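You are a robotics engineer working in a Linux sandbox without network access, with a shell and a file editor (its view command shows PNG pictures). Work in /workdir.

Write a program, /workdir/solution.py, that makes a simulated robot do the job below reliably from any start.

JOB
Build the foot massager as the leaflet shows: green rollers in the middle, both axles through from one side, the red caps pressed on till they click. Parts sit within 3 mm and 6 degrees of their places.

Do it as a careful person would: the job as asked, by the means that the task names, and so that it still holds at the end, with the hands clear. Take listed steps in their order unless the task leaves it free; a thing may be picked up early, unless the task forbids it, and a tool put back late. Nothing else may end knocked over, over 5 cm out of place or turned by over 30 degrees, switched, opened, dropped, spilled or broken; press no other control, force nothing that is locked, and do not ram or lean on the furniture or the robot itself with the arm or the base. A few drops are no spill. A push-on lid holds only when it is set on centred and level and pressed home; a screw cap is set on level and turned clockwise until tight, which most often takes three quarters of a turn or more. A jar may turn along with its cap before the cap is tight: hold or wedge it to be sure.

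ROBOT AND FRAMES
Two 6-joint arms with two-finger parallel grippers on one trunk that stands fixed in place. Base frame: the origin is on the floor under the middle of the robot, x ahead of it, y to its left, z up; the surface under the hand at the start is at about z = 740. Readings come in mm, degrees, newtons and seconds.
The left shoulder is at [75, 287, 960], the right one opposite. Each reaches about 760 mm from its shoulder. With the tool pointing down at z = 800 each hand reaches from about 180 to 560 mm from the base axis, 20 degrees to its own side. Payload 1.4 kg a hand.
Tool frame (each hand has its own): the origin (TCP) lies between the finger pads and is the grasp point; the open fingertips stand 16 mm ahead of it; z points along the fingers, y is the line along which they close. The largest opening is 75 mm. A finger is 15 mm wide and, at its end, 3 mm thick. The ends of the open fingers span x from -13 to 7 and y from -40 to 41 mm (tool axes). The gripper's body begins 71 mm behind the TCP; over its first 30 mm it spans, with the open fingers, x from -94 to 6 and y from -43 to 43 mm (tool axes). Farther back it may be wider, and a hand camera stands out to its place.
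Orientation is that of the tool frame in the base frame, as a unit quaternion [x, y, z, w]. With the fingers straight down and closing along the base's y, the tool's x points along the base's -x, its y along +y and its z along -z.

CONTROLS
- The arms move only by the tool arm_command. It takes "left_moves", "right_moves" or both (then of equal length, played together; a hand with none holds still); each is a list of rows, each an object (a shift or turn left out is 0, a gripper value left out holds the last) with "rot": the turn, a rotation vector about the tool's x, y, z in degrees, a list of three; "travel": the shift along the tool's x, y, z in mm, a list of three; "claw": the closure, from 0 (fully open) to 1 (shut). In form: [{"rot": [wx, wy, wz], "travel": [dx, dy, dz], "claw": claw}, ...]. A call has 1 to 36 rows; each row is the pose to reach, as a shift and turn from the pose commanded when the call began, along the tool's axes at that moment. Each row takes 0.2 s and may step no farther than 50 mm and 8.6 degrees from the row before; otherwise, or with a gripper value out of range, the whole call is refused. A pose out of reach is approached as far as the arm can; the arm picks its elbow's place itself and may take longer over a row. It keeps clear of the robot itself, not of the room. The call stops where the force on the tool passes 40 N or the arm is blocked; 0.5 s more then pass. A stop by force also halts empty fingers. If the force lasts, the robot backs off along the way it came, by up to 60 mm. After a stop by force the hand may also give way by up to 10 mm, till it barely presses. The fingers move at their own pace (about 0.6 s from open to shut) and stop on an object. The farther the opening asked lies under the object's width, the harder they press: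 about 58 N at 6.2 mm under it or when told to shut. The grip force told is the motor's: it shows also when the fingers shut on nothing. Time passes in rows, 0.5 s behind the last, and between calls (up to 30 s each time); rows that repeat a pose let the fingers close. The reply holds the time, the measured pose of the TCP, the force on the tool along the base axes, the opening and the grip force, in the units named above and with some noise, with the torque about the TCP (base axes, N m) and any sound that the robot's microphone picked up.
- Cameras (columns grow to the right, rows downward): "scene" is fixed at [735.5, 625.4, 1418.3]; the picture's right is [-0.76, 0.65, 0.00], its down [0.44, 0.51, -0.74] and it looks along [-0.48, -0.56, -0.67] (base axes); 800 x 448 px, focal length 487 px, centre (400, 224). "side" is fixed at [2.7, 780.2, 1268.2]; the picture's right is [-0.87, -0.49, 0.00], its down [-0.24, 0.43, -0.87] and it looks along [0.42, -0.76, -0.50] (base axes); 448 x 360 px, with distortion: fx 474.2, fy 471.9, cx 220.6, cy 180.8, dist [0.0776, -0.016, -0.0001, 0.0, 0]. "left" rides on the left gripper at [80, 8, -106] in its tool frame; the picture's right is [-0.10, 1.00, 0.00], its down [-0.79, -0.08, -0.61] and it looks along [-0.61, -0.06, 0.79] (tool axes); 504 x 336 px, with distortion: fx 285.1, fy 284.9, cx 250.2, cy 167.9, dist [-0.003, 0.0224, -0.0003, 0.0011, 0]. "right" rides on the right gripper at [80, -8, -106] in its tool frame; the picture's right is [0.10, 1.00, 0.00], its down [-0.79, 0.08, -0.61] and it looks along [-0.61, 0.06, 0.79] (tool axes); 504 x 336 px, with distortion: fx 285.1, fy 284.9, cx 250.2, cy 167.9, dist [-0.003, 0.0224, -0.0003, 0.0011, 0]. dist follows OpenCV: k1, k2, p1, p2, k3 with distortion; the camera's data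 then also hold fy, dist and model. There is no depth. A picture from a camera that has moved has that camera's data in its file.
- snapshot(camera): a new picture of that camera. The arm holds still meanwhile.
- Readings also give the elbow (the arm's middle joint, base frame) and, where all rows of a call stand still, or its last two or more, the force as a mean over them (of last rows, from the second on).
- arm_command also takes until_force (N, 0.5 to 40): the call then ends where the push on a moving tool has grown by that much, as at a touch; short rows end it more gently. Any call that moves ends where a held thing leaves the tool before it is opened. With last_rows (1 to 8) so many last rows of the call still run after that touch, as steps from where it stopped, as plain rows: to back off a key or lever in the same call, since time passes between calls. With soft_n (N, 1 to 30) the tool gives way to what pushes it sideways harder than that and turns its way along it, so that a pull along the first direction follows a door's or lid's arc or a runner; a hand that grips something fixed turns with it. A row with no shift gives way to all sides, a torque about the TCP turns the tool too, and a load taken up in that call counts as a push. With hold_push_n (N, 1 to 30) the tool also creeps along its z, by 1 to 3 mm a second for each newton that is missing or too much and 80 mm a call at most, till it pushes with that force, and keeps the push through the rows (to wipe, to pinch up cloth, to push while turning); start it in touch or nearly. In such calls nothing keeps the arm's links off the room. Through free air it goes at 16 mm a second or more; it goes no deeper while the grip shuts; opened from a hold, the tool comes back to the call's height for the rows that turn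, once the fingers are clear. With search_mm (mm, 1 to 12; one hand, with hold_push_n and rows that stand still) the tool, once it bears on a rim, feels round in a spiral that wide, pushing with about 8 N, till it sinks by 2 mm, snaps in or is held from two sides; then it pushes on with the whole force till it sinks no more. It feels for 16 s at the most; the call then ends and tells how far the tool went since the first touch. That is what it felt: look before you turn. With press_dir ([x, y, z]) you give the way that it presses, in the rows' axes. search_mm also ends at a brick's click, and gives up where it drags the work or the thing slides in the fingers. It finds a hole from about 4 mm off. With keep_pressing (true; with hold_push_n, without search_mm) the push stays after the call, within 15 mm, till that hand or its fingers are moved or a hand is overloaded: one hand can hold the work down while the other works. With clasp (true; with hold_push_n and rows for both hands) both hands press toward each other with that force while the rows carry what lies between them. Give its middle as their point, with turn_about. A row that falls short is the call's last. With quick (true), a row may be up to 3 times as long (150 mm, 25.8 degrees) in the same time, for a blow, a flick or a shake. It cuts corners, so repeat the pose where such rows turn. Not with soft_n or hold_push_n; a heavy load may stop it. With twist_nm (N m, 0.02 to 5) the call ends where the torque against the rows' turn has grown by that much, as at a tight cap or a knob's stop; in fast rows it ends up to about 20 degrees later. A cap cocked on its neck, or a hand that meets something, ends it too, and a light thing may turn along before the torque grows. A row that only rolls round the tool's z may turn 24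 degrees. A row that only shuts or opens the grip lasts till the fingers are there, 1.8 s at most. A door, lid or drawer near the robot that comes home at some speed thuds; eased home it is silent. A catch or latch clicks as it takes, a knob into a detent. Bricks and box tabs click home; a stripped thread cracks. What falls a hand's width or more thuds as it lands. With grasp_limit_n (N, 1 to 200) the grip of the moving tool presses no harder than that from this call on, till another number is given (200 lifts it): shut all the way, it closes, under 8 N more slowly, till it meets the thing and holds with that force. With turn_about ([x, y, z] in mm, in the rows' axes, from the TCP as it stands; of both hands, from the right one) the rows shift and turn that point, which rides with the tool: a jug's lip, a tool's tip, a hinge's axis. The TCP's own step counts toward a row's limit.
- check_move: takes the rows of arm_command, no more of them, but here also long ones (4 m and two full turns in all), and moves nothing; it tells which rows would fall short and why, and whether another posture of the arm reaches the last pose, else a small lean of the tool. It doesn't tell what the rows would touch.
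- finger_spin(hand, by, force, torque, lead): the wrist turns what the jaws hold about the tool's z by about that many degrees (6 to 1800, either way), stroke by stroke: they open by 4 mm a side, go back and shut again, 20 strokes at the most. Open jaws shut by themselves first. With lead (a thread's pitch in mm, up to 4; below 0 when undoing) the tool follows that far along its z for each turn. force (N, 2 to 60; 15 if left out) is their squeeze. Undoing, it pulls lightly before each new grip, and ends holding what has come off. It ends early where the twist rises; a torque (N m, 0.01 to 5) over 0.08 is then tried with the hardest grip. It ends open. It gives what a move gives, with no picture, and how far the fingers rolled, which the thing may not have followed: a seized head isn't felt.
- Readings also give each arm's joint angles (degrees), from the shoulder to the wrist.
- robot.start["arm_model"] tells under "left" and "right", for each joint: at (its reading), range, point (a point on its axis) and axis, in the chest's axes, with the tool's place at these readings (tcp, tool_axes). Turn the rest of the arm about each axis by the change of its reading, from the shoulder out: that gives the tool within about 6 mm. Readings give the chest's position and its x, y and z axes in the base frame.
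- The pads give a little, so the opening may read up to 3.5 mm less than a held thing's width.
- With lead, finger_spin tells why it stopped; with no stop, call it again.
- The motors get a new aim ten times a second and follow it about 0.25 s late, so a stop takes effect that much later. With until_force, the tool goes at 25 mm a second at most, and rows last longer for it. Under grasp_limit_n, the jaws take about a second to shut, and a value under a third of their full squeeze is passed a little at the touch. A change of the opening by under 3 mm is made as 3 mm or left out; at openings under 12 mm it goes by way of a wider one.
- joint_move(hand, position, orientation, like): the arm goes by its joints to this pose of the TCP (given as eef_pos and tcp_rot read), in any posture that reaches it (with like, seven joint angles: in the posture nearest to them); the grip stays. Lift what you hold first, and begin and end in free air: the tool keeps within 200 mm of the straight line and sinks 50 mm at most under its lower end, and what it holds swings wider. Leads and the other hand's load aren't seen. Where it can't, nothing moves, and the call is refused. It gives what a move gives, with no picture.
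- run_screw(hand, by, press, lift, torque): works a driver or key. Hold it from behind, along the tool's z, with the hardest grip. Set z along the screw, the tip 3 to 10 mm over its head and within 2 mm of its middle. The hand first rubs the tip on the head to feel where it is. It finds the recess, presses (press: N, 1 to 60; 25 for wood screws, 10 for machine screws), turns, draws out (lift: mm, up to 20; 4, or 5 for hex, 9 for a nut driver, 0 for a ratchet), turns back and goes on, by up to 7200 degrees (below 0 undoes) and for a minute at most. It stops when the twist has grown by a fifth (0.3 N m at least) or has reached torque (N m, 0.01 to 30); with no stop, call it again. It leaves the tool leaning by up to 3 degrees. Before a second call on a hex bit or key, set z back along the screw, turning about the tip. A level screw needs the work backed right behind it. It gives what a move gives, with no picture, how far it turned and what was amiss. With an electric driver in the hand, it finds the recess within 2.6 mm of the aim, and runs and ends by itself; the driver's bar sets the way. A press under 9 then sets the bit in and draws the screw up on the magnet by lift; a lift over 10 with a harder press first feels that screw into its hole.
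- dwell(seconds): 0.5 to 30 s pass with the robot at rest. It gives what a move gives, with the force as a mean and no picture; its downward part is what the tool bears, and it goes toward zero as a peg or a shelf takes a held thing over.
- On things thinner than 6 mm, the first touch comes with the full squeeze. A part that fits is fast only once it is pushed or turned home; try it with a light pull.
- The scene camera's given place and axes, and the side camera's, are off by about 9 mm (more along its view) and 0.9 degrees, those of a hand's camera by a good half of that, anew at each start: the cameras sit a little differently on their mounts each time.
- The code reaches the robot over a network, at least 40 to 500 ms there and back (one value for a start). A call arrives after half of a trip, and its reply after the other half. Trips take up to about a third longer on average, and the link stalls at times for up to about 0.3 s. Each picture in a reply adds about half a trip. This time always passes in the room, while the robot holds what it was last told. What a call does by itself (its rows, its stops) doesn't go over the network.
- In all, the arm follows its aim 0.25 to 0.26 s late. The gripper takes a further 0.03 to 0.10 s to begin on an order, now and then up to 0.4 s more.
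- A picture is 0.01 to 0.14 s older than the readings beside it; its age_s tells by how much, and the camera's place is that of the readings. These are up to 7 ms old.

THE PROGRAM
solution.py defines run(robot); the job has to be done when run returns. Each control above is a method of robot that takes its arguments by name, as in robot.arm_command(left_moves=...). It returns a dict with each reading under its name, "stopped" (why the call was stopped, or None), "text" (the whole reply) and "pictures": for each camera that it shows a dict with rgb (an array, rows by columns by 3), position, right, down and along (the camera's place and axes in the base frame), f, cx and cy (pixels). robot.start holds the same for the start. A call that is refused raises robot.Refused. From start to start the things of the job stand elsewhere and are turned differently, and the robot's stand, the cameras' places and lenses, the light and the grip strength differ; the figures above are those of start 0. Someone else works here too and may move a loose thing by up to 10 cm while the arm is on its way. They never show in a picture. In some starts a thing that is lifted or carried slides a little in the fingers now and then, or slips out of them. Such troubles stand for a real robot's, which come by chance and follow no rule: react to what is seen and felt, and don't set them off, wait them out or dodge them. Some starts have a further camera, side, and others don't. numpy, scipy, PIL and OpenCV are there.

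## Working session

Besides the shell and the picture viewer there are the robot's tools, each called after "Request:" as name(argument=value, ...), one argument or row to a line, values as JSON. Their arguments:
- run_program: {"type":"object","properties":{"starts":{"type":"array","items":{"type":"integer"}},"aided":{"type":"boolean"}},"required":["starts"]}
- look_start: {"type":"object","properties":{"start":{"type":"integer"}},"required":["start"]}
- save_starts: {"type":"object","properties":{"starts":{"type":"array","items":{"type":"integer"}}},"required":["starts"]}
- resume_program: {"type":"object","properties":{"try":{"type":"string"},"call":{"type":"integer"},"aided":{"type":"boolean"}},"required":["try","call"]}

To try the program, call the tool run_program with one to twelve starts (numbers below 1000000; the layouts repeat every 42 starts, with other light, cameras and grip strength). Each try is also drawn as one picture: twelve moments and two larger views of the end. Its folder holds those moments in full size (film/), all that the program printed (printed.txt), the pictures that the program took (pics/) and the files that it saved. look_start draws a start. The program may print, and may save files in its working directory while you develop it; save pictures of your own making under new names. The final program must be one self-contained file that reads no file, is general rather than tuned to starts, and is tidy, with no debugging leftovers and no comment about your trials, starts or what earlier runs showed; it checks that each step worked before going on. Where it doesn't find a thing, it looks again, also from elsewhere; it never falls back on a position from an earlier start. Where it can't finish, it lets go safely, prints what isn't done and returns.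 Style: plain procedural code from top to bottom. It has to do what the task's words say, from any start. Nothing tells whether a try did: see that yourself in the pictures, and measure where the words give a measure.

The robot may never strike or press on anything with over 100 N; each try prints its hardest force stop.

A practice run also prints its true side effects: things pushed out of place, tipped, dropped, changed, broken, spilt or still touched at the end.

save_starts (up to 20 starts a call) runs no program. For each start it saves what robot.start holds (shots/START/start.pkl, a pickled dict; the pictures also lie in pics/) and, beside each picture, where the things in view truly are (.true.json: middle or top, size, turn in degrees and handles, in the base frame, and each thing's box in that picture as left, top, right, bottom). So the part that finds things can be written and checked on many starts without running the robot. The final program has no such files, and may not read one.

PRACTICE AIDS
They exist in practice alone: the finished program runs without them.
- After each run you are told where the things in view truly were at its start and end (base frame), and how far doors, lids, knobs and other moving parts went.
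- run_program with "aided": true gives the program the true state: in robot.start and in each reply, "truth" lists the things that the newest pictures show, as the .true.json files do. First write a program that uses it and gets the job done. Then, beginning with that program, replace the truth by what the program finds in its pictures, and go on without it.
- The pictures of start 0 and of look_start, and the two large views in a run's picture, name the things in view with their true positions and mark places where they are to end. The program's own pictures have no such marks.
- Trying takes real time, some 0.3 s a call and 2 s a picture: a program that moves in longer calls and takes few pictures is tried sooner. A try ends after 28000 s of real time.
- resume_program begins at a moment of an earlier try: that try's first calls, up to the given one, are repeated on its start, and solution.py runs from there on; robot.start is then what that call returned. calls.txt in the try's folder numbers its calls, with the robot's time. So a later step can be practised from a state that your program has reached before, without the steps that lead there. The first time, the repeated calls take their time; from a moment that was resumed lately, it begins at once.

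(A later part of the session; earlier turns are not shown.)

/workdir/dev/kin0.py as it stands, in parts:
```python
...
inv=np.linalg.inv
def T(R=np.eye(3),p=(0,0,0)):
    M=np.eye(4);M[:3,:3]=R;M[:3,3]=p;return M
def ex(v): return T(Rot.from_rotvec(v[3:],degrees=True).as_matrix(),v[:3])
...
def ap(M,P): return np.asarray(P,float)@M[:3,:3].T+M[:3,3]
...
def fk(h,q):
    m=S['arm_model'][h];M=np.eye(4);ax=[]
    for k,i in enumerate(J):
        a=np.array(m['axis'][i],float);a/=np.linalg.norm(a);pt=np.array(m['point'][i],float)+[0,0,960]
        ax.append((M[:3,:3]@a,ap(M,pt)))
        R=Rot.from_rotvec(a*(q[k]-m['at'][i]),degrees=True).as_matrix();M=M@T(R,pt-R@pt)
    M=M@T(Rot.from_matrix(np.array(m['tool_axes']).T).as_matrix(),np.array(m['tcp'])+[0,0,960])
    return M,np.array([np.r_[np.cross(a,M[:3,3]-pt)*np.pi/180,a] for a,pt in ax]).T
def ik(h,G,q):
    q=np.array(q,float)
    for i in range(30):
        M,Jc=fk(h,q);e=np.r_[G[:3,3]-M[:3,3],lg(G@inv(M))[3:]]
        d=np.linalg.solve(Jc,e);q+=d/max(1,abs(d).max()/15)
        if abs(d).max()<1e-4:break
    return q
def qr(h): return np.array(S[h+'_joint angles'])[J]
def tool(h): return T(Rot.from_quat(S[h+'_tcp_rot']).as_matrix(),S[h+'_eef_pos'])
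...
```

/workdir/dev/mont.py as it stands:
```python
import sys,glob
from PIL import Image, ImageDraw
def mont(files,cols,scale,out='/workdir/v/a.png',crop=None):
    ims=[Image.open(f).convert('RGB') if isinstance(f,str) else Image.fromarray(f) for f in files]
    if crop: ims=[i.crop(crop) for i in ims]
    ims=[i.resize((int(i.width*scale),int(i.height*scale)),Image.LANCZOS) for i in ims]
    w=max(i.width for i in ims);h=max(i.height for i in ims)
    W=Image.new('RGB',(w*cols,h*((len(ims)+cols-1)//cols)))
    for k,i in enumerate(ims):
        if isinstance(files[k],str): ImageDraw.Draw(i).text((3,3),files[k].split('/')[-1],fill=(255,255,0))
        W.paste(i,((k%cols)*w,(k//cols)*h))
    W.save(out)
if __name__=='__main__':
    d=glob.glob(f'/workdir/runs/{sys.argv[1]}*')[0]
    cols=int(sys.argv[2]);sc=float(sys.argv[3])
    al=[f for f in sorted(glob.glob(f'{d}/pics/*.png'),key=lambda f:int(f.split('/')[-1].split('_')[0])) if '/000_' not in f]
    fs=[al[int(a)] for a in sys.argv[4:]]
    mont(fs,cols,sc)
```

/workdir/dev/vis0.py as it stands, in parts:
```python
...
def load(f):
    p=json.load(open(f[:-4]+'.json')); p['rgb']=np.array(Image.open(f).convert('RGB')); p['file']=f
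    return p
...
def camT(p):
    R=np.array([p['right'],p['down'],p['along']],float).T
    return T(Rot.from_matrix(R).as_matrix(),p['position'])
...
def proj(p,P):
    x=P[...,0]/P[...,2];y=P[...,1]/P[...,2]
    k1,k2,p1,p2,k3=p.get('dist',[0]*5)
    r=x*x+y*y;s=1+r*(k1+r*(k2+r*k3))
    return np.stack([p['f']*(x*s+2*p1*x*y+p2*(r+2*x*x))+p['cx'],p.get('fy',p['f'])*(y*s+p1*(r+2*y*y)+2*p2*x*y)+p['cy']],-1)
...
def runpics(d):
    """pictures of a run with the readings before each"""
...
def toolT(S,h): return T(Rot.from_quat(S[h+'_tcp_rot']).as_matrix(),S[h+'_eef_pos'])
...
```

View /workdir/v/b.png

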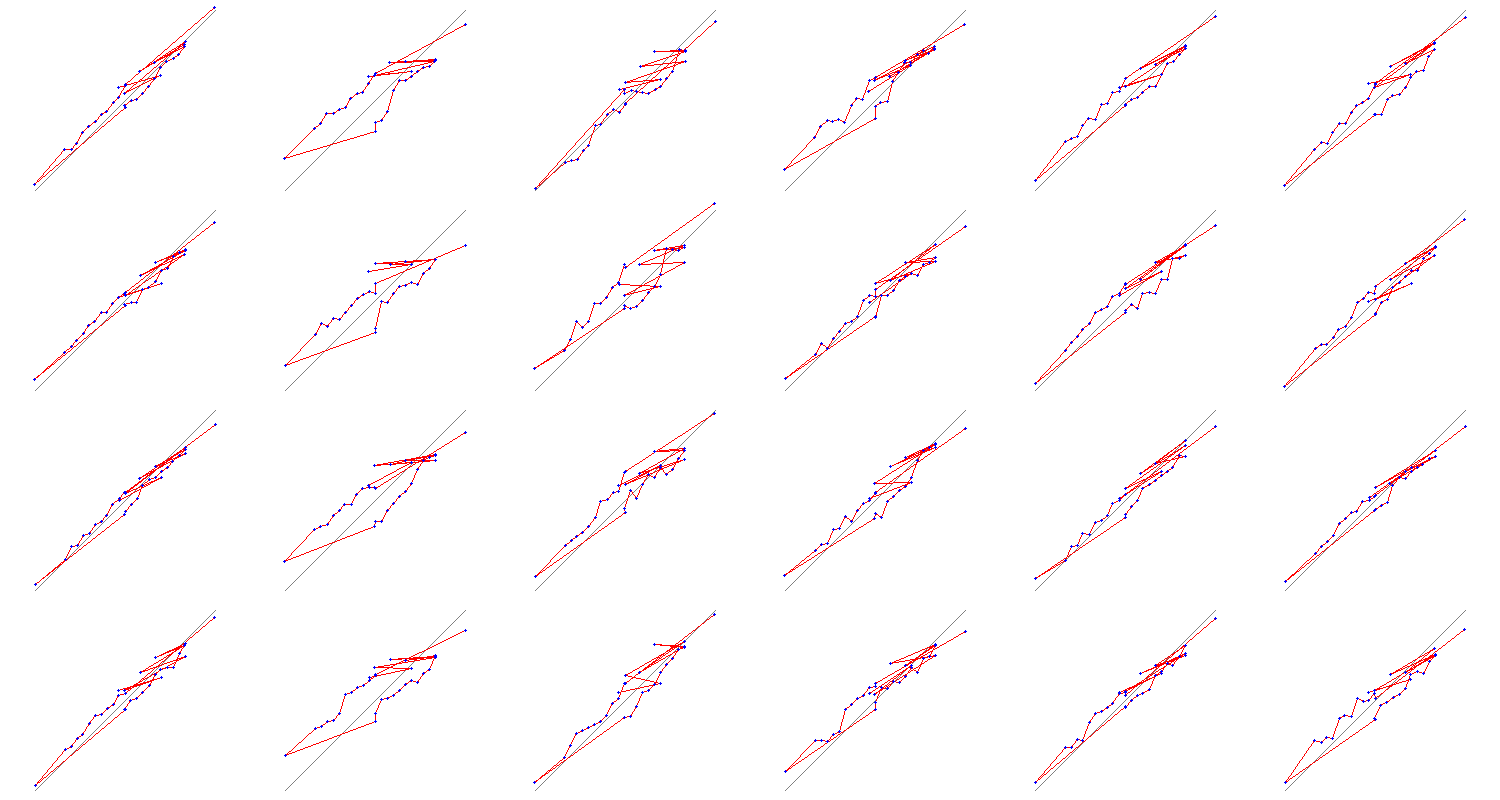

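View /workdir/v/a.png

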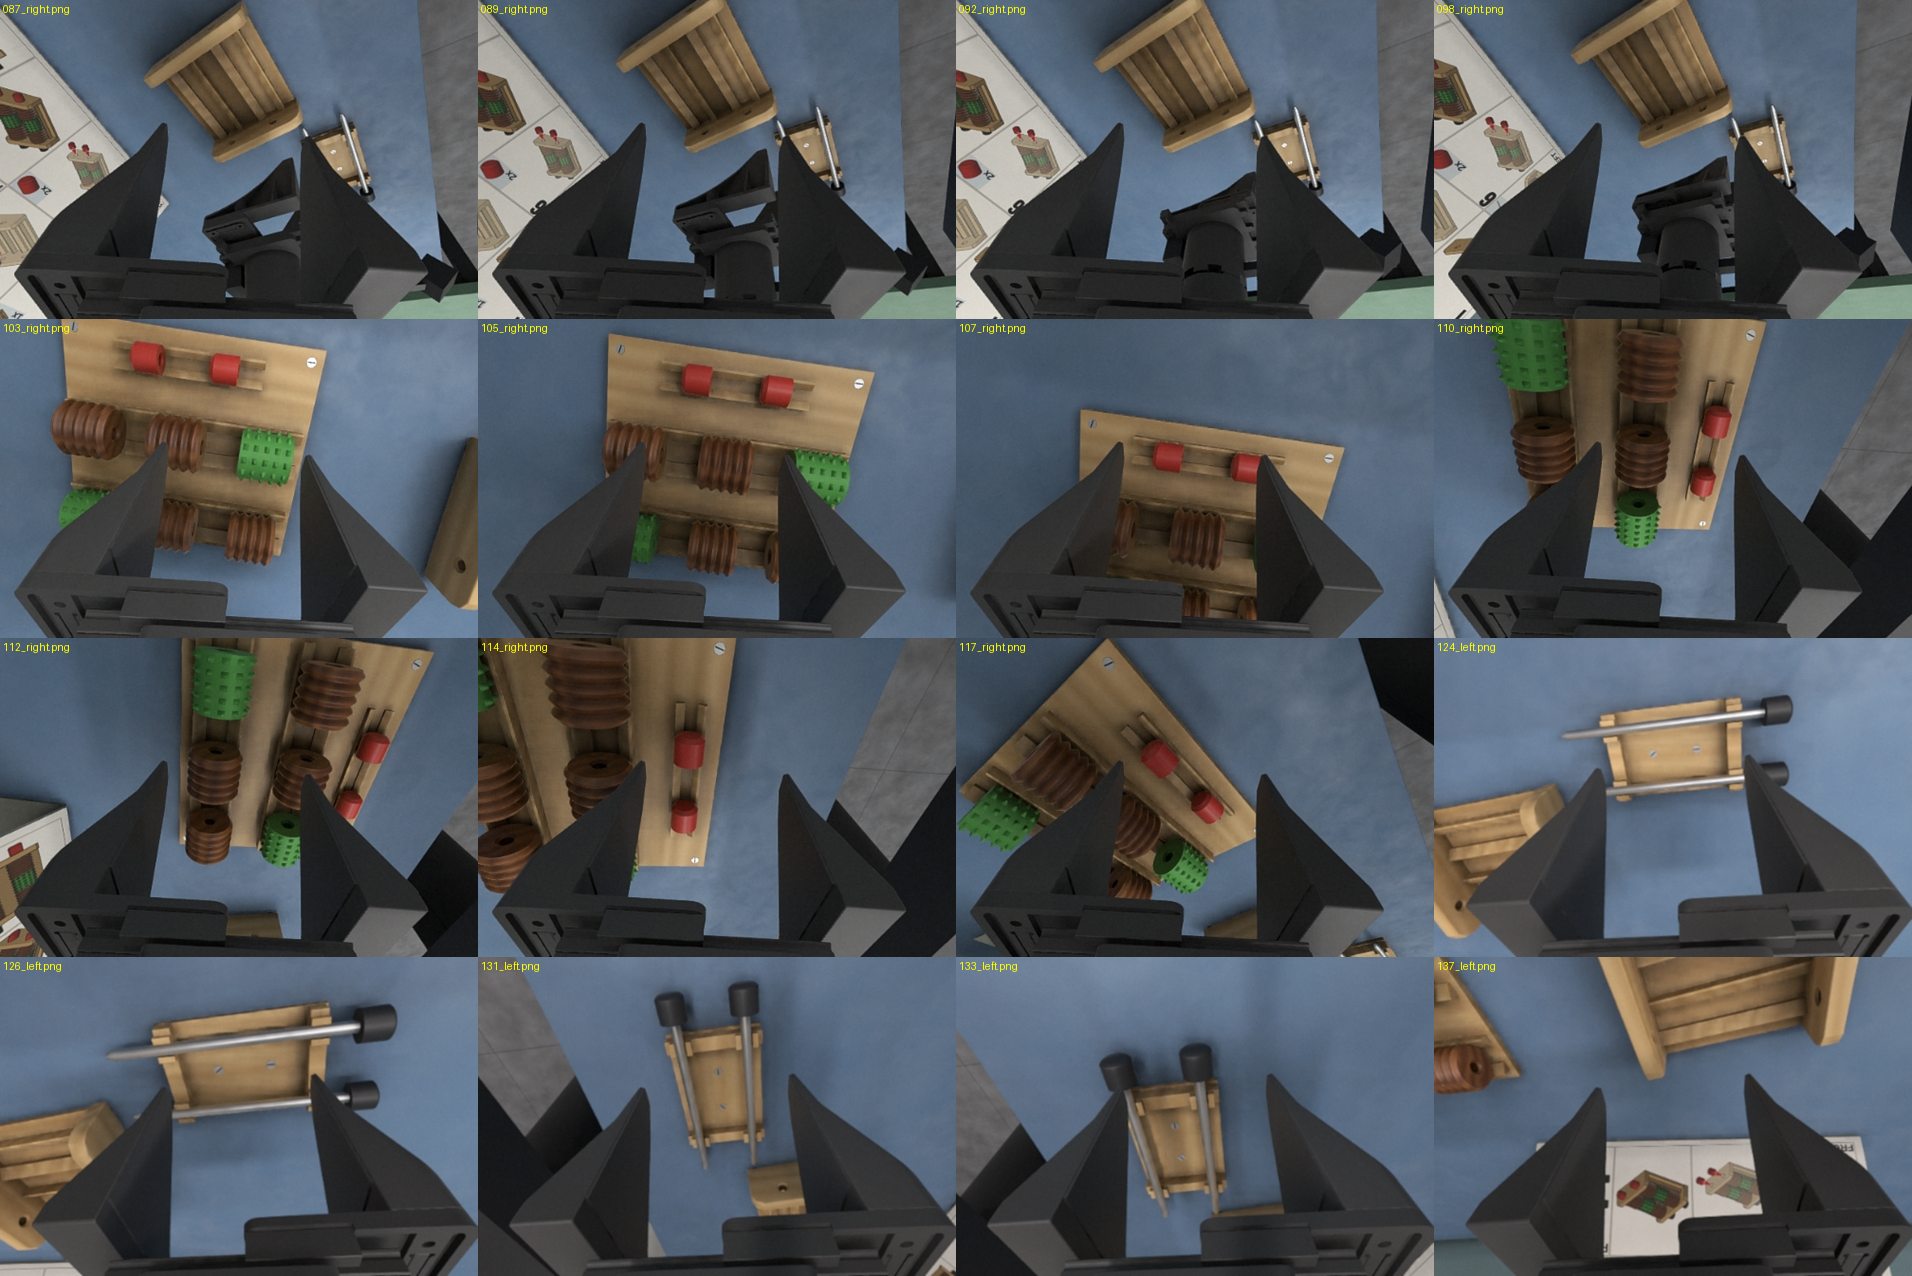

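```bash
cd /workdir/dev; cat > t7.py <<'E'
from vis0 import *
H=np.zeros((2,500,700,3));N=np.zeros((2,500,700));tb=[]
for s in range(45):
    for c in ('left','right','scene'):
        p=load(f'/workdir/shots/{s}/pics/000_{c}.png'); im=cv2.GaussianBlur(p['rgb'].astype(np.float32),(0,0),.8)+2
        u=np.log(im[...,0]/im[...,1]);v=np.log(im[...,2]/im[...,1])
        k=(v-u>.2)&(im[...,1]>40); t=np.median(im[k],0); tb.append([np.median(u[k]),np.median(v[k]),t[1],k.mean()])
        if c=='scene':continue
        for m,(du,dv) in enumerate(((0,0),(tb[-1][0]+.25,tb[-1][1]-.2))):
            k=im[...,1]>14
            x=((u[k]-du+1)*260).astype(int).clip(0,699);y=((.5-v[k]+dv)*280).astype(int).clip(0,499)
            np.add.at(H[m],(y,x),im[k]);np.add.at(N[m],(y,x),1)
tb=np.array(tb).reshape(45,3,4);print(np.percentile(tb[:,:2].reshape(-1,4),[0,10,50,90,100],axis=0));print(np.percentile(tb[:,2],[0,10,50,90,100],axis=0))
out=[]
for m in (0,1):
    c=H[m]/(N[m][...,None]+1e-9);c=c/(c.max(2,keepdims=True)+1e-9)*255*np.clip(np.log1p(N[m])/7,0,1)[...,None]
    for x in np.arange(-1,1.7,.2): c[::5,int((x+1)*260)]=255 if abs(x)<.01 else 110
    for y in np.arange(-1.2,.5,.2): c[int((.5-y)*280),::5]=255 if abs(y)<.01 else 110
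    out.append(c.astype(np.uint8))
Image.fromarray(np.hstack(out)).save('/workdir/v/b.png')
from mont import mont
o=np.argsort(tb[:,1,2]);o2=np.argsort(tb[:,1,1]-tb[:,1,0])
mont([f'/workdir/shots/{s}/pics/000_right.png' for s in [o[0],o[1],o[-1],o[-2],o2[0],o2[1],o2[-1],o2[-2]]],4,.9)
E
python3 t7.py
```

```text
[[ -0.28   0.05  75.98   0.01]
 [ -0.22   0.09  93.82   0.3 ]
 [ -0.18   0.14 109.59   0.45]
 [ -0.14   0.19 124.69   0.55]
 [ -0.13   0.3  141.53   0.63]]
[[ nan  nan  nan 0.  ]
 [ nan  nan  nan 0.06]
 [ nan  nan  nan 0.26]
 [ nan  nan  nan 0.34]
 [ nan  nan  nan 0.47]]
numpy/_core/fromnumeric.py:3860: RuntimeWarning: Mean of empty slice.
  return _methods._mean(a, axis=axis, dtype=dtype,
numpy/_core/_methods.py:136: RuntimeWarning: invalid value encountered in divide
  ret = um.true_divide(
numpy/_core/_methods.py:144: RuntimeWarning: invalid value encountered in divide
  ret = ret.dtype.type(ret / rcount)
```

View /workdir/v/b.png

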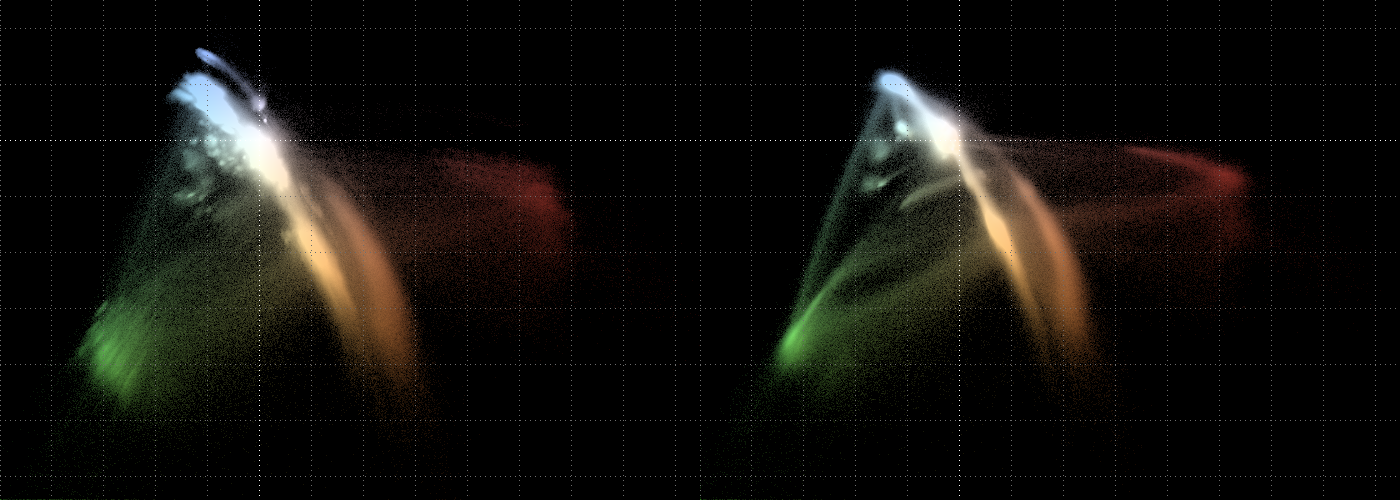

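View /workdir/v/a.png

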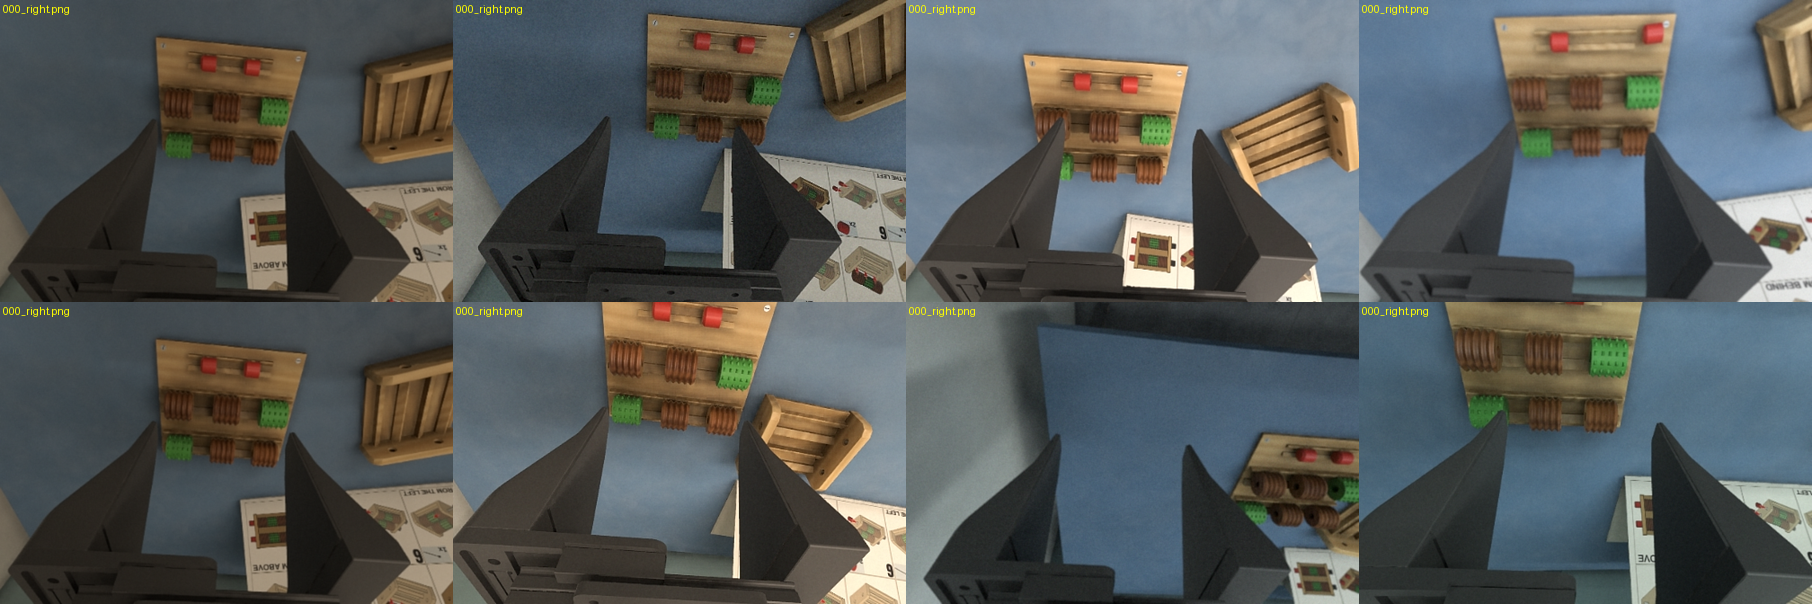

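```bash
cd /workdir/dev; cat > t8.py <<'E'
from kin0 import *
for k,s in enumerate((25,33)):
    L=pickle.load(open(f'/workdir/runs/008_start{s}/log.pkl','rb'))
    S.update(L[0][1]); fr=[r for t,r in L if t=='fr']
    for n,(h,rs) in enumerate((('left',fr[:33]),('right',fr[33:]))):
        U=[];Tq=[]
        for r in rs:
            S.update(r); q=ik(h,tool(h),qr(h)); U.append(ik(h,r['cmd'][h],qr(h))-q); Jc=fk(h,q)[1]
            Tq.append(Jc[:3].T@np.array(r[h+'_force'])*180/np.pi/1000+Jc[3:].T@np.array(r[h+'_wrist_torque']))
        U=np.array(U);Tq=np.array(Tq)
        f=[np.polyfit(U[:,j],Tq[:,j],1) for j in range(6)]
        print(s,h,'Nm/deg',np.array([a[0] for a in f]),'off',np.array([a[1] for a in f]),'res',np.array([np.std(np.polyval(a,U[:,j])-Tq[:,j]) for j,a in enumerate(f)]),'tau sd',Tq.std(0))
E
python3 t8.py
cat > t9.py <<'E'
from vis0 import *
from mont import mont
st,P=runpics('/workdir/runs/007_start33')
P=[p for p in P if p['tag']=='open' and p['cam']=='right']
ims=[]
for p in (P[0],P[3],P[5]):
    im=(255*(p['rgb']/255.)**.5).astype(np.uint8)[100:]
    im=cv2.resize(im,None,fx=2.5,fy=2.5,interpolation=cv2.INTER_CUBIC)
    X=inv(toolT(p['S'],'right'))@camT(p)@ex([2.3,2,-5.5,-.1,.33,.15]); g=p['S']['right_finger_gap']/2
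    for s in(1,-1):
      for V in ([(7,0,16),(7,3,16),(7,8,-10),(7,38,-55),(7,0,-55),(7,0,16),(-13,0,16),(-94,0,-71)],):
        uv=proj(p,ap(inv(X),np.array([(x,s*(g+y),z) for x,y,z in V])))-[0,100]
        cv2.polylines(im,[np.round(uv*2.5+.75).astype(np.int32)],False,(255,0,0),1)
    ims.append(im)
mont(ims,1,1)
E
python3 t9.py
```

```text
25 left Nm/deg [-0.57 -0.65 -0.67  0.05  0.11 -0.08] off [0.03 0.06 0.31 0.12 0.01 0.03] res [0.18 0.33 0.74 0.51 0.09 0.09] tau sd [0.25 0.59 0.78 0.51 0.11 0.09]
25 right Nm/deg [-0.77 -0.54 -0.34  0.22  0.24 -0.09] off [ 0.05  0.01 -0.02  0.   -0.02  0.01] res [0.17 0.31 0.58 0.42 0.08 0.07] tau sd [0.3  0.5  0.62 0.43 0.14 0.08]
33 left Nm/deg [-0.36 -0.59 -0.45 -0.11  0.1  -0.06] off [-0.01  0.01 -0.08 -0.04  0.01 -0.01] res [0.23 0.28 0.6  0.42 0.1  0.08] tau sd [0.25 0.5  0.64 0.42 0.1  0.09]
33 right Nm/deg [-0.69 -0.57 -0.41  0.08  0.36 -0.06] off [-0.04  0.03  0.12  0.04  0.01  0.01] res [0.2  0.31 0.61 0.4  0.1  0.07] tau sd [0.31 0.52 0.63 0.4  0.15 0.07]
```

View /workdir/v/a.png

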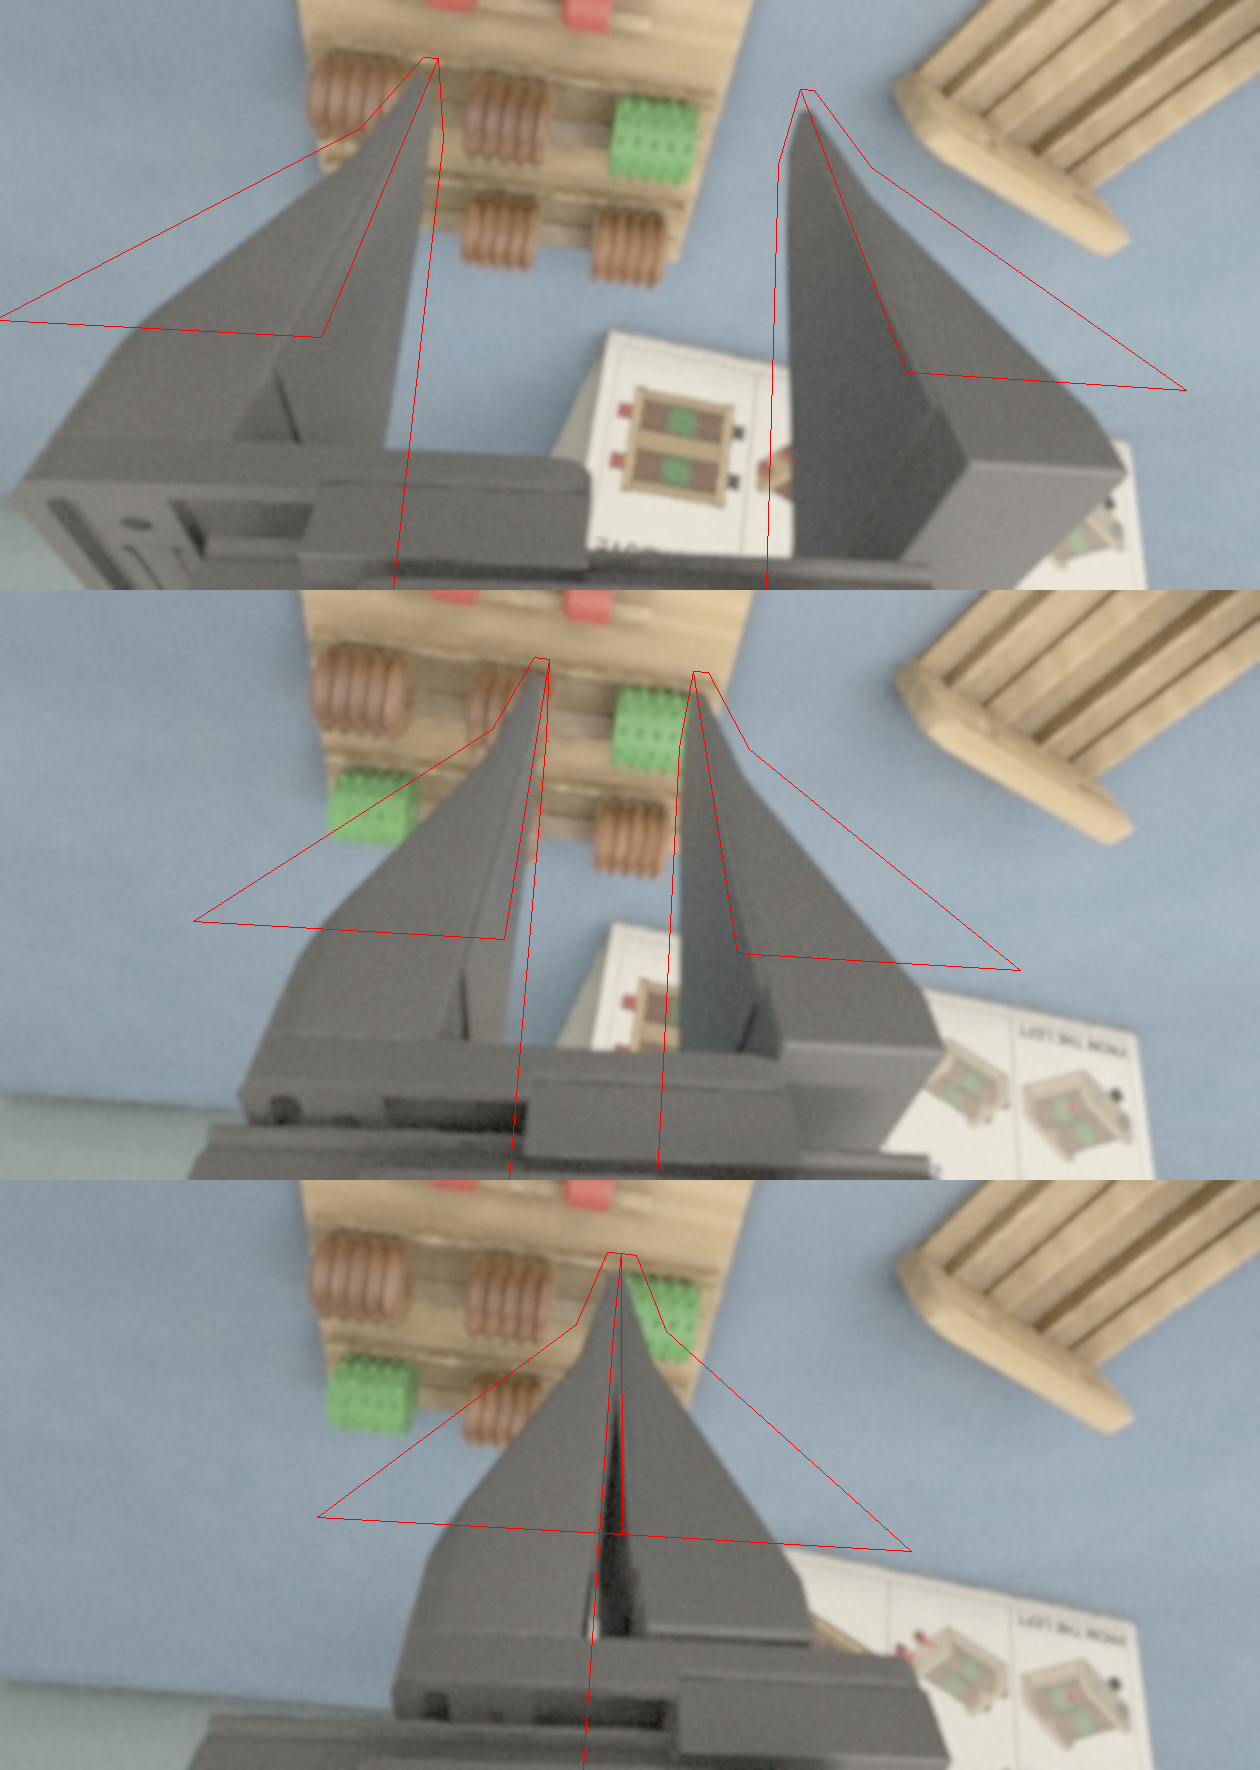

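```bash
mkdir -p /workdir/src; cd /workdir/src; cat > a_geom.py <<'E'
"""Assemble the foot massager with two soft arms, guided by the hand cameras.

Lengths are in mm and angles in degrees. Poses are 4x4 matrices in the base frame, and
every part has its axis along its own x.
"""
import itertools

import cv2
import numpy as np
from numpy.linalg import inv, norm
from scipy import ndimage
from scipy.spatial.transform import Rotation

HANDS = ("left", "right")
SIDE = {"left": 1, "right": -1}
OTHER = {"left": "right", "right": "left"}
JOINTS = [0, 1, 3, 4, 5, 6]
RAD = np.pi / 180

arms = {}       # per hand: model, readings, commanded pose and calibration
world = {}      # the robot and what is known of the table and the things on it


class GiveUp(Exception):
    """The job cannot be carried on."""


# ---------------------------------------------------------------- poses

def pose(rotation=np.eye(3), position=(0, 0, 0)):
    m = np.eye(4)
    m[:3, :3] = rotation
    m[:3, 3] = position
    return m


def shift(x=0.0, y=0.0, z=0.0):
    return pose(position=(x, y, z))


def turn(x=0.0, y=0.0, z=0.0):
    return pose(cv2.Rodrigues(np.array([x, y, z], float) * RAD)[0])


def to_pose(step):
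    """Pose from a shift and a rotation vector."""
    return pose(turn(*step[3:])[:3, :3], step[:3])


def to_step(m):
    return np.r_[m[:3, 3], Rotation.from_matrix(m[:3, :3]).as_rotvec(degrees=True)]


def apply(m, points):
    return np.asarray(points, float) @ m[:3, :3].T + m[:3, 3]


def flat(x, y, z, yaw):
    return shift(x, y, z) @ turn(z=yaw)


def yaw_of(m):
    return np.arctan2(m[1, 0], m[0, 0]) / RAD


def wrap(angle, period=360):
    return (angle + period / 2) % period - period / 2


def between(a, b, share):
    step = to_step(inv(a) @ b)
    return a @ to_pose(step * share)


def gap_between(a, b):
    """Distance and angle from one pose to another."""
    step = to_step(inv(a) @ b)
    return norm(step[:3]), norm(step[3:])


def downward(heading=0.0, pitch=0.0, lean=0.0):
    """Fingers down, camera looking along heading; pitch tips the fingers that way."""
    return turn(z=heading) @ turn(x=lean) @ turn(y=-pitch) @ turn(y=180)


# ---------------------------------------------------------------- kinematics

def cross_matrix(v):
    return np.array([[0, -v[2], v[1]], [v[2], 0, -v[0]], [-v[1], v[0], 0]])


def set_up_arm(hand, start):
    model = start["arm_model"][hand]
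    chest = np.array(start["chest position"], float)
    axes = np.array(model["axis"], float)[JOINTS]
    axes /= norm(axes, axis=1, keepdims=True)
    points = np.array(model["point"], float)[JOINTS] + chest
    twists = np.zeros((6, 4, 4))
    for twist, axis, point in zip(twists, axes, points):
        twist[:3, :3] = cross_matrix(axis)
        twist[:3, 3] = np.cross(point, axis)
    home = pose(Rotation.from_matrix(np.array(model["tool_axes"]).T).as_matrix(),
                np.array(model["tcp"]) + chest)
    arms[hand] = dict(axes=axes, points=points, twists=twists, squares=twists @ twists, home=home,
                      at=np.array(model["at"], float)[JOINTS],
                      limits=np.array(model["range"], float)[JOINTS],
                      zero=np.zeros(6), droop=np.zeros(6), mount_error=np.zeros(6), held=None)
    arms[hand]["command"] = home
    arms[hand]["mount"] = inv(home) @ given_camera(start["pictures"][hand])


def given_camera(picture):
    axes = np.array([picture["right"], picture["down"], picture["along"]], float).T
    return pose(Rotation.from_matrix(axes).as_matrix(), picture["position"])


def chain(hand, q):
    """Tool pose at the joint angles q, with each joint's axis and a point on it."""
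    arm = arms[hand]
    angle = ((q - arm["at"]) * RAD)[:, None, None]
    links = np.eye(4) + np.sin(angle) * arm["twists"] + (1 - np.cos(angle)) * arm["squares"]
    for i in range(1, 6):
        links[i] = links[i - 1] @ links[i]
    axes = np.einsum("nij,nj->ni", links[:, :3, :3], arm["axes"])
    points = np.einsum("nij,nj->ni", links[:, :3, :3], arm["points"]) + links[:, :3, 3]
    return links[5] @ arm["home"], axes, points


def forward(hand, q):
    return chain(hand, q)[0]


def jacobian(axes, points, at):
    """Shift of the point `at` and turn, per degree of each joint."""
    return np.vstack([np.cross(axes, at - points).T * RAD, axes.T])


def inverse(hand, goal, seed):
    """Joint angles near seed that give the pose, or None."""
    q = np.array(seed, float)
    for _ in range(25):
        now, axes, points = chain(hand, q)
        error = np.r_[goal[:3, 3] - now[:3, 3],
                      cv2.Rodrigues(goal[:3, :3] @ now[:3, :3].T)[0].ravel() / RAD]
        if abs(error).max() < 0.01:
            return q
        step = np.linalg.lstsq(jacobian(axes, points, now[:3, 3]), error, rcond=1e-5)[0]
        q += step / max(1, abs(step).max() / 25)
    return None


def joints_for(hand, goal, seed=None):
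    """Joint readings at which the tool truly has this pose, or None if out of reach."""
    arm = arms[hand]
    if seed is None:
        way = goal[:3, 3] - arm["points"][0]
        swing = np.arctan2(way[1], way[0]) / RAD
        heading = np.arctan2(-goal[0, 1], goal[1, 1]) / RAD
        seed = np.array([swing * arm["axes"][0, 2], 35, 90, 55, 90,
                         wrap(heading - swing) * np.sign(arm["axes"][5, 2])])
    q = inverse(hand, goal, seed + arm["zero"])
    if q is None or joint_room(hand, q - arm["zero"]) < 2:
        return None
    return q - arm["zero"]


def joint_room(hand, q):
    """Degrees to the nearest joint stop or to a stretched elbow."""
    limits = arms[hand]["limits"]
    return min((q - limits[:, 0]).min(), (limits[:, 1] - q).min(), q[2] - 15)


def tool(hand, q=None):
    """Where the tool truly is."""
    arm = arms[hand]
    return forward(hand, (arm["q"] if q is None else q) + arm["zero"])


def mount(hand):
    return arms[hand]["mount"] @ to_pose(arms[hand]["mount_error"])


def note(reply):
    """Keep the readings of a reply."""
    for hand in HANDS:
        arm = arms[hand]
        told = np.array(reply[hand + "_joint angles"], float)[JOINTS]
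        read = pose(Rotation.from_quat(reply[hand + "_tcp_rot"]).as_matrix(), reply[hand + "_eef_pos"])
        q = inverse(hand, read, told)
        arm["q"] = told if q is None or abs(q - told).max() > 1 else q
        arm["gap"] = reply[hand + "_finger_gap"]
        arm["force"] = np.array(reply[hand + "_force"], float)
    return reply


E
cat > b_vision.py <<'E'
# ---------------------------------------------------------------- pictures

DARK, TABLE, GREY, WOOD, BROWN, RED, GREEN = range(7)


def prepare(hand, given):
    """Balance a picture on the blue of the table and sort its pixels by colour."""
    arm = arms[hand]
    rgb = np.asarray(given["rgb"], np.float32)
    smooth = cv2.GaussianBlur(rgb, (0, 0), 0.9) + 2
    red, blue = np.log(smooth[..., 0] / smooth[..., 1]), np.log(smooth[..., 2] / smooth[..., 1])
    lit = smooth[..., 1] > 45
    if "cast" in arm:
        table = lit & (np.hypot(red - arm["cast"][0], blue - arm["cast"][1]) < 0.08)
    else:
        table = lit & (blue - red > np.percentile((blue - red)[lit], 96) - 0.1)
    if "cast" not in arm or table.mean() > 0.15:
        found = np.array([np.median(red[table]), np.median(blue[table]), np.median(smooth[..., 1][table])])
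        arm["cast"] = 0.7 * arm.get("cast", found) + 0.3 * found
    red_cast, blue_cast = arm["cast"][0] + 0.19, arm["cast"][1] - 0.18
    red, blue = red - red_cast, blue - blue_cast
    label = np.full(red.shape, GREY, np.uint8)
    label[(blue - red > 0.2) & (blue > 0.05)] = TABLE
    label[(red - blue > 0.3) & (red > 0.05)] = WOOD
    label[(red > 0.12 - 0.52 * blue) & (red > 0.24) & (blue < -0.05)] = BROWN
    label[red > 0.58 - 0.25 * blue] = RED
    label[(red < -0.16) & (blue < -0.22)] = GREEN
    label[smooth.max(axis=2) < 18] = DARK
    q = inverse(hand, given_camera(given) @ inv(arm["mount"]), arm["q"])
    return dict(hand=hand, label=label, q=arm["q"] if q is None else q, gap=arm["gap"],
                rgb=rgb * np.exp([-red_cast, 0, -blue_cast]).astype(np.float32),
                light=smooth[..., 1] / arm["cast"][2],
                focus=np.array([given["f"], given.get("fy", given["f"])]),
                centre=np.array([given["cx"], given["cy"]]), dist=np.array(given.get("dist", np.zeros(5))))


def snap(hand):
    return prepare(hand, world["robot"].snapshot(camera=hand)["pictures"][hand])


def camera(view):
    return tool(view["hand"], view["q"]) @ mount(view["hand"])


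def pixels(view, points):
    """Project points given in the camera's frame."""
    depth = np.maximum(points[..., 2], 5.0)
    x, y = np.clip(points[..., 0] / depth, -1.6, 1.6), np.clip(points[..., 1] / depth, -1.6, 1.6)
    k1, k2, p1, p2, k3 = view["dist"]
    r = x * x + y * y
    scale = 1 + r * (k1 + r * (k2 + r * k3))
    return np.stack([x * scale + 2 * p1 * x * y + p2 * (r + 2 * x * x),
                     y * scale + p1 * (r + 2 * y * y) + 2 * p2 * x * y], -1) * view["focus"] + view["centre"]


def project(view, points):
    return pixels(view, apply(inv(camera(view)), points))


def lookup(image, uv, outside=0):
    """Values of an image at the nearest pixels."""
    column, row = np.round(uv[..., 0]).astype(int), np.round(uv[..., 1]).astype(int)
    inside = (column >= 0) & (column < image.shape[1]) & (row >= 0) & (row < image.shape[0])
    return np.where(inside, image[row * inside, column * inside], outside)


# ---------------------------------------------------------------- fitting outlines

def outline(view, place, solids, hiding=(), spacing=3.0):
    """Points on the outline of convex solids posed in the camera, with outward normals."""
    hulls = []
    for corners in list(solids) + list(hiding):
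        uv = pixels(view, apply(place, corners))
        order = cv2.convexHull(uv.astype(np.float32), returnPoints=False)[:, 0]
        edge = np.roll(uv[order], -1, 0) - uv[order]
        length = np.maximum(norm(edge, axis=1), 1e-6)
        hulls.append((corners[order], uv[order], length, edge[:, ::-1] * [1, -1] / length[:, None]))
    points, normals = [], []
    for i, (corners, _, length, normal) in enumerate(hulls[:len(solids)]):
        ends = np.cumsum(length)
        along = np.arange(spacing / 2, ends[-1], max(spacing, ends[-1] / 400))
        k = np.searchsorted(ends, along)
        share = ((ends[k] - along) / length[k])[:, None]
        point = corners[k] * share + np.roll(corners, -1, 0)[k] * (1 - share)
        beyond = pixels(view, apply(place, point)) + 2 * normal[k]
        keep = np.ones(len(k), bool)
        for j, (_, uv, _, out) in enumerate(hulls):
            if j != i:
                keep &= (beyond @ out.T - (uv * out).sum(1)).max(1) > 1
        points.append(point[keep])
        normals.append(normal[k][keep])
    return np.concatenate(points), np.concatenate(normals)


def find_edges(view, uv, normals, inside, outside, reach):
    """Along each normal, the offset of the nearest change from an inside to an outside colour."""
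    steps = np.arange(-reach - 4, reach + 4.1, 0.5)
    lines = (uv[:, None] + steps[:, None] * normals[:, None]).astype(np.float32)
    label = lookup(view["label"], lines, DARK)
    count = len(steps) - 16
    within, without = np.isin(label, inside), np.isin(label, outside)
    votes = np.minimum(sum(within[:, i:i + count].astype(int) for i in range(1, 6)),
                       sum(without[:, i:i + count].astype(int) for i in range(11, 16)))
    sharp = sum(within[:, i:i + count].astype(int) + without[:, 16 - i:16 - i + count] for i in range(1, 8))
    score = np.where(votes >= 4, sharp - 4 * abs(steps[8:-8]) / reach, -9)
    best = score.argmax(1)
    rows = np.arange(len(uv))
    colour = cv2.remap(view["rgb"], lines[..., 0], lines[..., 1], cv2.INTER_LINEAR)
    window = colour[rows[:, None], best[:, None] + np.arange(2, 15)]
    window = window - 0.85 * window.mean(2, keepdims=True)
    first, last = window[:, :2].mean(1, keepdims=True), window[:, -2:].mean(1, keepdims=True)
    share = ((window - last) * (first - last)).sum(2) / (((first - last) ** 2).sum(2) + 1e-6)
    offset = steps[best + 3] - 0.25 + 0.5 * np.clip(share[:, 1:-1], -0.2, 1.2).sum(1)
    return np.where(score[rows, best] > -9, offset, np.nan)


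def fit(view, place, shape, spread, reaches, prior=None, hiding=()):
    """Move a shape, posed in the camera, until its outline lies on the picture's edges.

    spread says how far it may be from prior along and about its own axes. Gives the pose, the
    number of outline points that agree, their share of the edges found and the information matrix.
    """
    prior = place if prior is None else prior
    stiff = np.diag(1 / np.square(spread))
    agree, share, information = 0, 0.0, np.zeros((6, 6))
    for reach in reaches:
        points, normals = shape["outline"](view, place, shape["solids"], hiding)
        if len(points) < 6:
            break
        uv = pixels(view, apply(place, points))
        offset = find_edges(view, uv, normals, shape["inside"], shape["outside"], reach)
        seen = ~np.isnan(offset)
        if seen.sum() < 6:
            return place, 0, 0.0, np.zeros((6, 6))
        points, normals, offset = points[seen], normals[seen], offset[seen]
        target = (uv[seen] * normals).sum(1) + offset
        scale = max(shape["rough"], reach / 5)
        for _ in range(4):
            now = (pixels(view, apply(place, points)) * normals).sum(1)
            slope = np.stack([(pixels(view, apply(place @ nudge, points)) * normals).sum(1) - now
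                              for nudge in NUDGES], 1) / 0.01
            error = target - now
            weight = 1 / (1 + (error / scale) ** 2) / (2.5 * scale) ** 2
            information = slope.T @ (slope * weight[:, None])
            pull = slope.T @ (error * weight) - stiff @ to_step(inv(prior) @ place)
            place = place @ to_pose(np.linalg.solve(information + stiff, pull))
        agree = int((abs(error) < 2 * scale).sum())
        share = agree / len(error)
    return place, agree, share, information


NUDGES = [to_pose(0.01 * row) for row in np.eye(6)]


def masks(view, place, solids, rim):
    """The shape's area in the picture and a rim around it."""
    area = np.zeros(view["label"].shape, np.uint8)
    for corners in solids:
        uv = np.round(pixels(view, apply(place, corners))).astype(np.int32)
        cv2.fillConvexPoly(area, cv2.convexHull(uv), 1)
    return area, cv2.dilate(area, np.ones((2 * rim + 1, 2 * rim + 1), np.uint8)) - area


def slide(view, place, shape, reach):
    """Shift a shape across the picture to where it covers its own colour best."""
    area, rim = masks(view, place, shape["solids"], 6)
    if area.sum() < 20:
        return place, -np.inf
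    x, y, width, height = cv2.boundingRect(area + rim)
    own = np.isin(view["label"], shape["inside"]).astype(np.float32)
    foreign = np.isin(view["label"], shape["outside"]).astype(np.float32)
    score = 0
    for image, stencil in ((0.3 * own - foreign, area), (0.5 * (foreign - own), rim)):
        image = np.pad(image, reach)[y:y + height + 2 * reach, x:x + width + 2 * reach]
        score = score + cv2.matchTemplate(image, stencil[y:y + height, x:x + width].astype(np.float32), cv2.TM_CCORR)
    row, column = np.unravel_index(score.argmax(), score.shape)
    step = (np.array([column, row]) - reach) / view["focus"] * place[2, 3]
    return shift(step[0], step[1]) @ place, score.max() / area.sum()


E
cd /workdir/dev; cat > lib.py <<'E'
"""offline access to the solution's pieces"""
import glob,pickle,os
_src=''.join(open(f).read() for f in sorted(glob.glob('/workdir/src/[a-y]_*.py')))
open('/workdir/dev/_all.py','w').write(_src)
exec(compile(_src,'/workdir/dev/_all.py','exec'))
np.set_printoptions(precision=2,suppress=True,linewidth=200)
from PIL import Image
from mont import mont
def begin_offline(st):
    arms.clear();world.clear()
    for h in HANDS: set_up_arm(h,st)
    note(st)
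    return {h:prepare(h,st['pictures'][h]) for h in HANDS}
def old_views(d):
    L=pickle.load(open(d+'/log.pkl','rb')); st=L[0][1]; out=list(begin_offline(st).values())
    for v in out: v['tag']='start'
    for tag,r in L[1:]:
        if 't' in r: note(r)
        for c,p in r['pictures'].items():
            if c in HANDS: v=prepare(c,p);v['tag']=tag;v['truth']=r.get('truth');out.append(v)
    return st,out
PAL=np.array([(0,0,0),(60,90,200),(128,128,128),(240,200,100),(130,60,20),(255,0,0),(0,200,0)],np.uint8)
def draw(view,items=(),k=2,gamma=.8):
    im=cv2.resize((255*(view['rgb'].clip(0,255)/255)**gamma).astype(np.uint8),None,fx=k,fy=k,interpolation=cv2.INTER_CUBIC)
    for place,shape in items:
        P,N=shape['outline'](view,place,shape['solids'],());uv=pixels(view,apply(place,P))
        if len(uv)==0: continue
        o=find_edges(view,uv,N,shape['inside'],shape['outside'],3)
        for u,x in zip(uv,o): cv2.circle(im,tuple(int(round(a)) for a in (u+.5)*k-.5),1 if k>2 else 0,(255,0,255) if np.isnan(x) else (0,255,255) if abs(x)<2*shape['rough'] else (255,255,0),-1)
    return im
E
cat > t10.py <<'E'
from lib import *
ims=[];C=[]
for s in range(45):
    st=pickle.load(open(f'/workdir/shots/{s}/start.pkl','rb'));V=begin_offline(st)
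    for h in HANDS: C.append((s,h,V[h],arms[h]['cast']))
print(np.percentile([c[3] for c in C],[0,10,50,90,100],axis=0), np.percentile([c[2]['focus'][0] for c in C],[0,50,100]), set(c[2]['label'].shape for c in C))
o=np.argsort([c[3][1]-c[3][0] for c in C]);o2=np.argsort([c[3][2] for c in C])
st,V=old_views('/workdir/runs/008_start25');V=[v for v in V if v['tag'] in('tray','rack')]
mont([PAL[C[i][2]['label']] for i in (o[0],o[1],o[-1],o2[0])]+[PAL[V[i]['label']] for i in (0,3,10,12)],4,.9)
E
python3 t10.py
```

```text
[[ -0.28   0.04  76.78]
 [ -0.22   0.08  94.59]
 [ -0.18   0.14 110.26]
 [ -0.13   0.19 125.72]
 [ -0.11   0.3  141.7 ]] [285.1 285.1 285.1] {(336, 504)}
```

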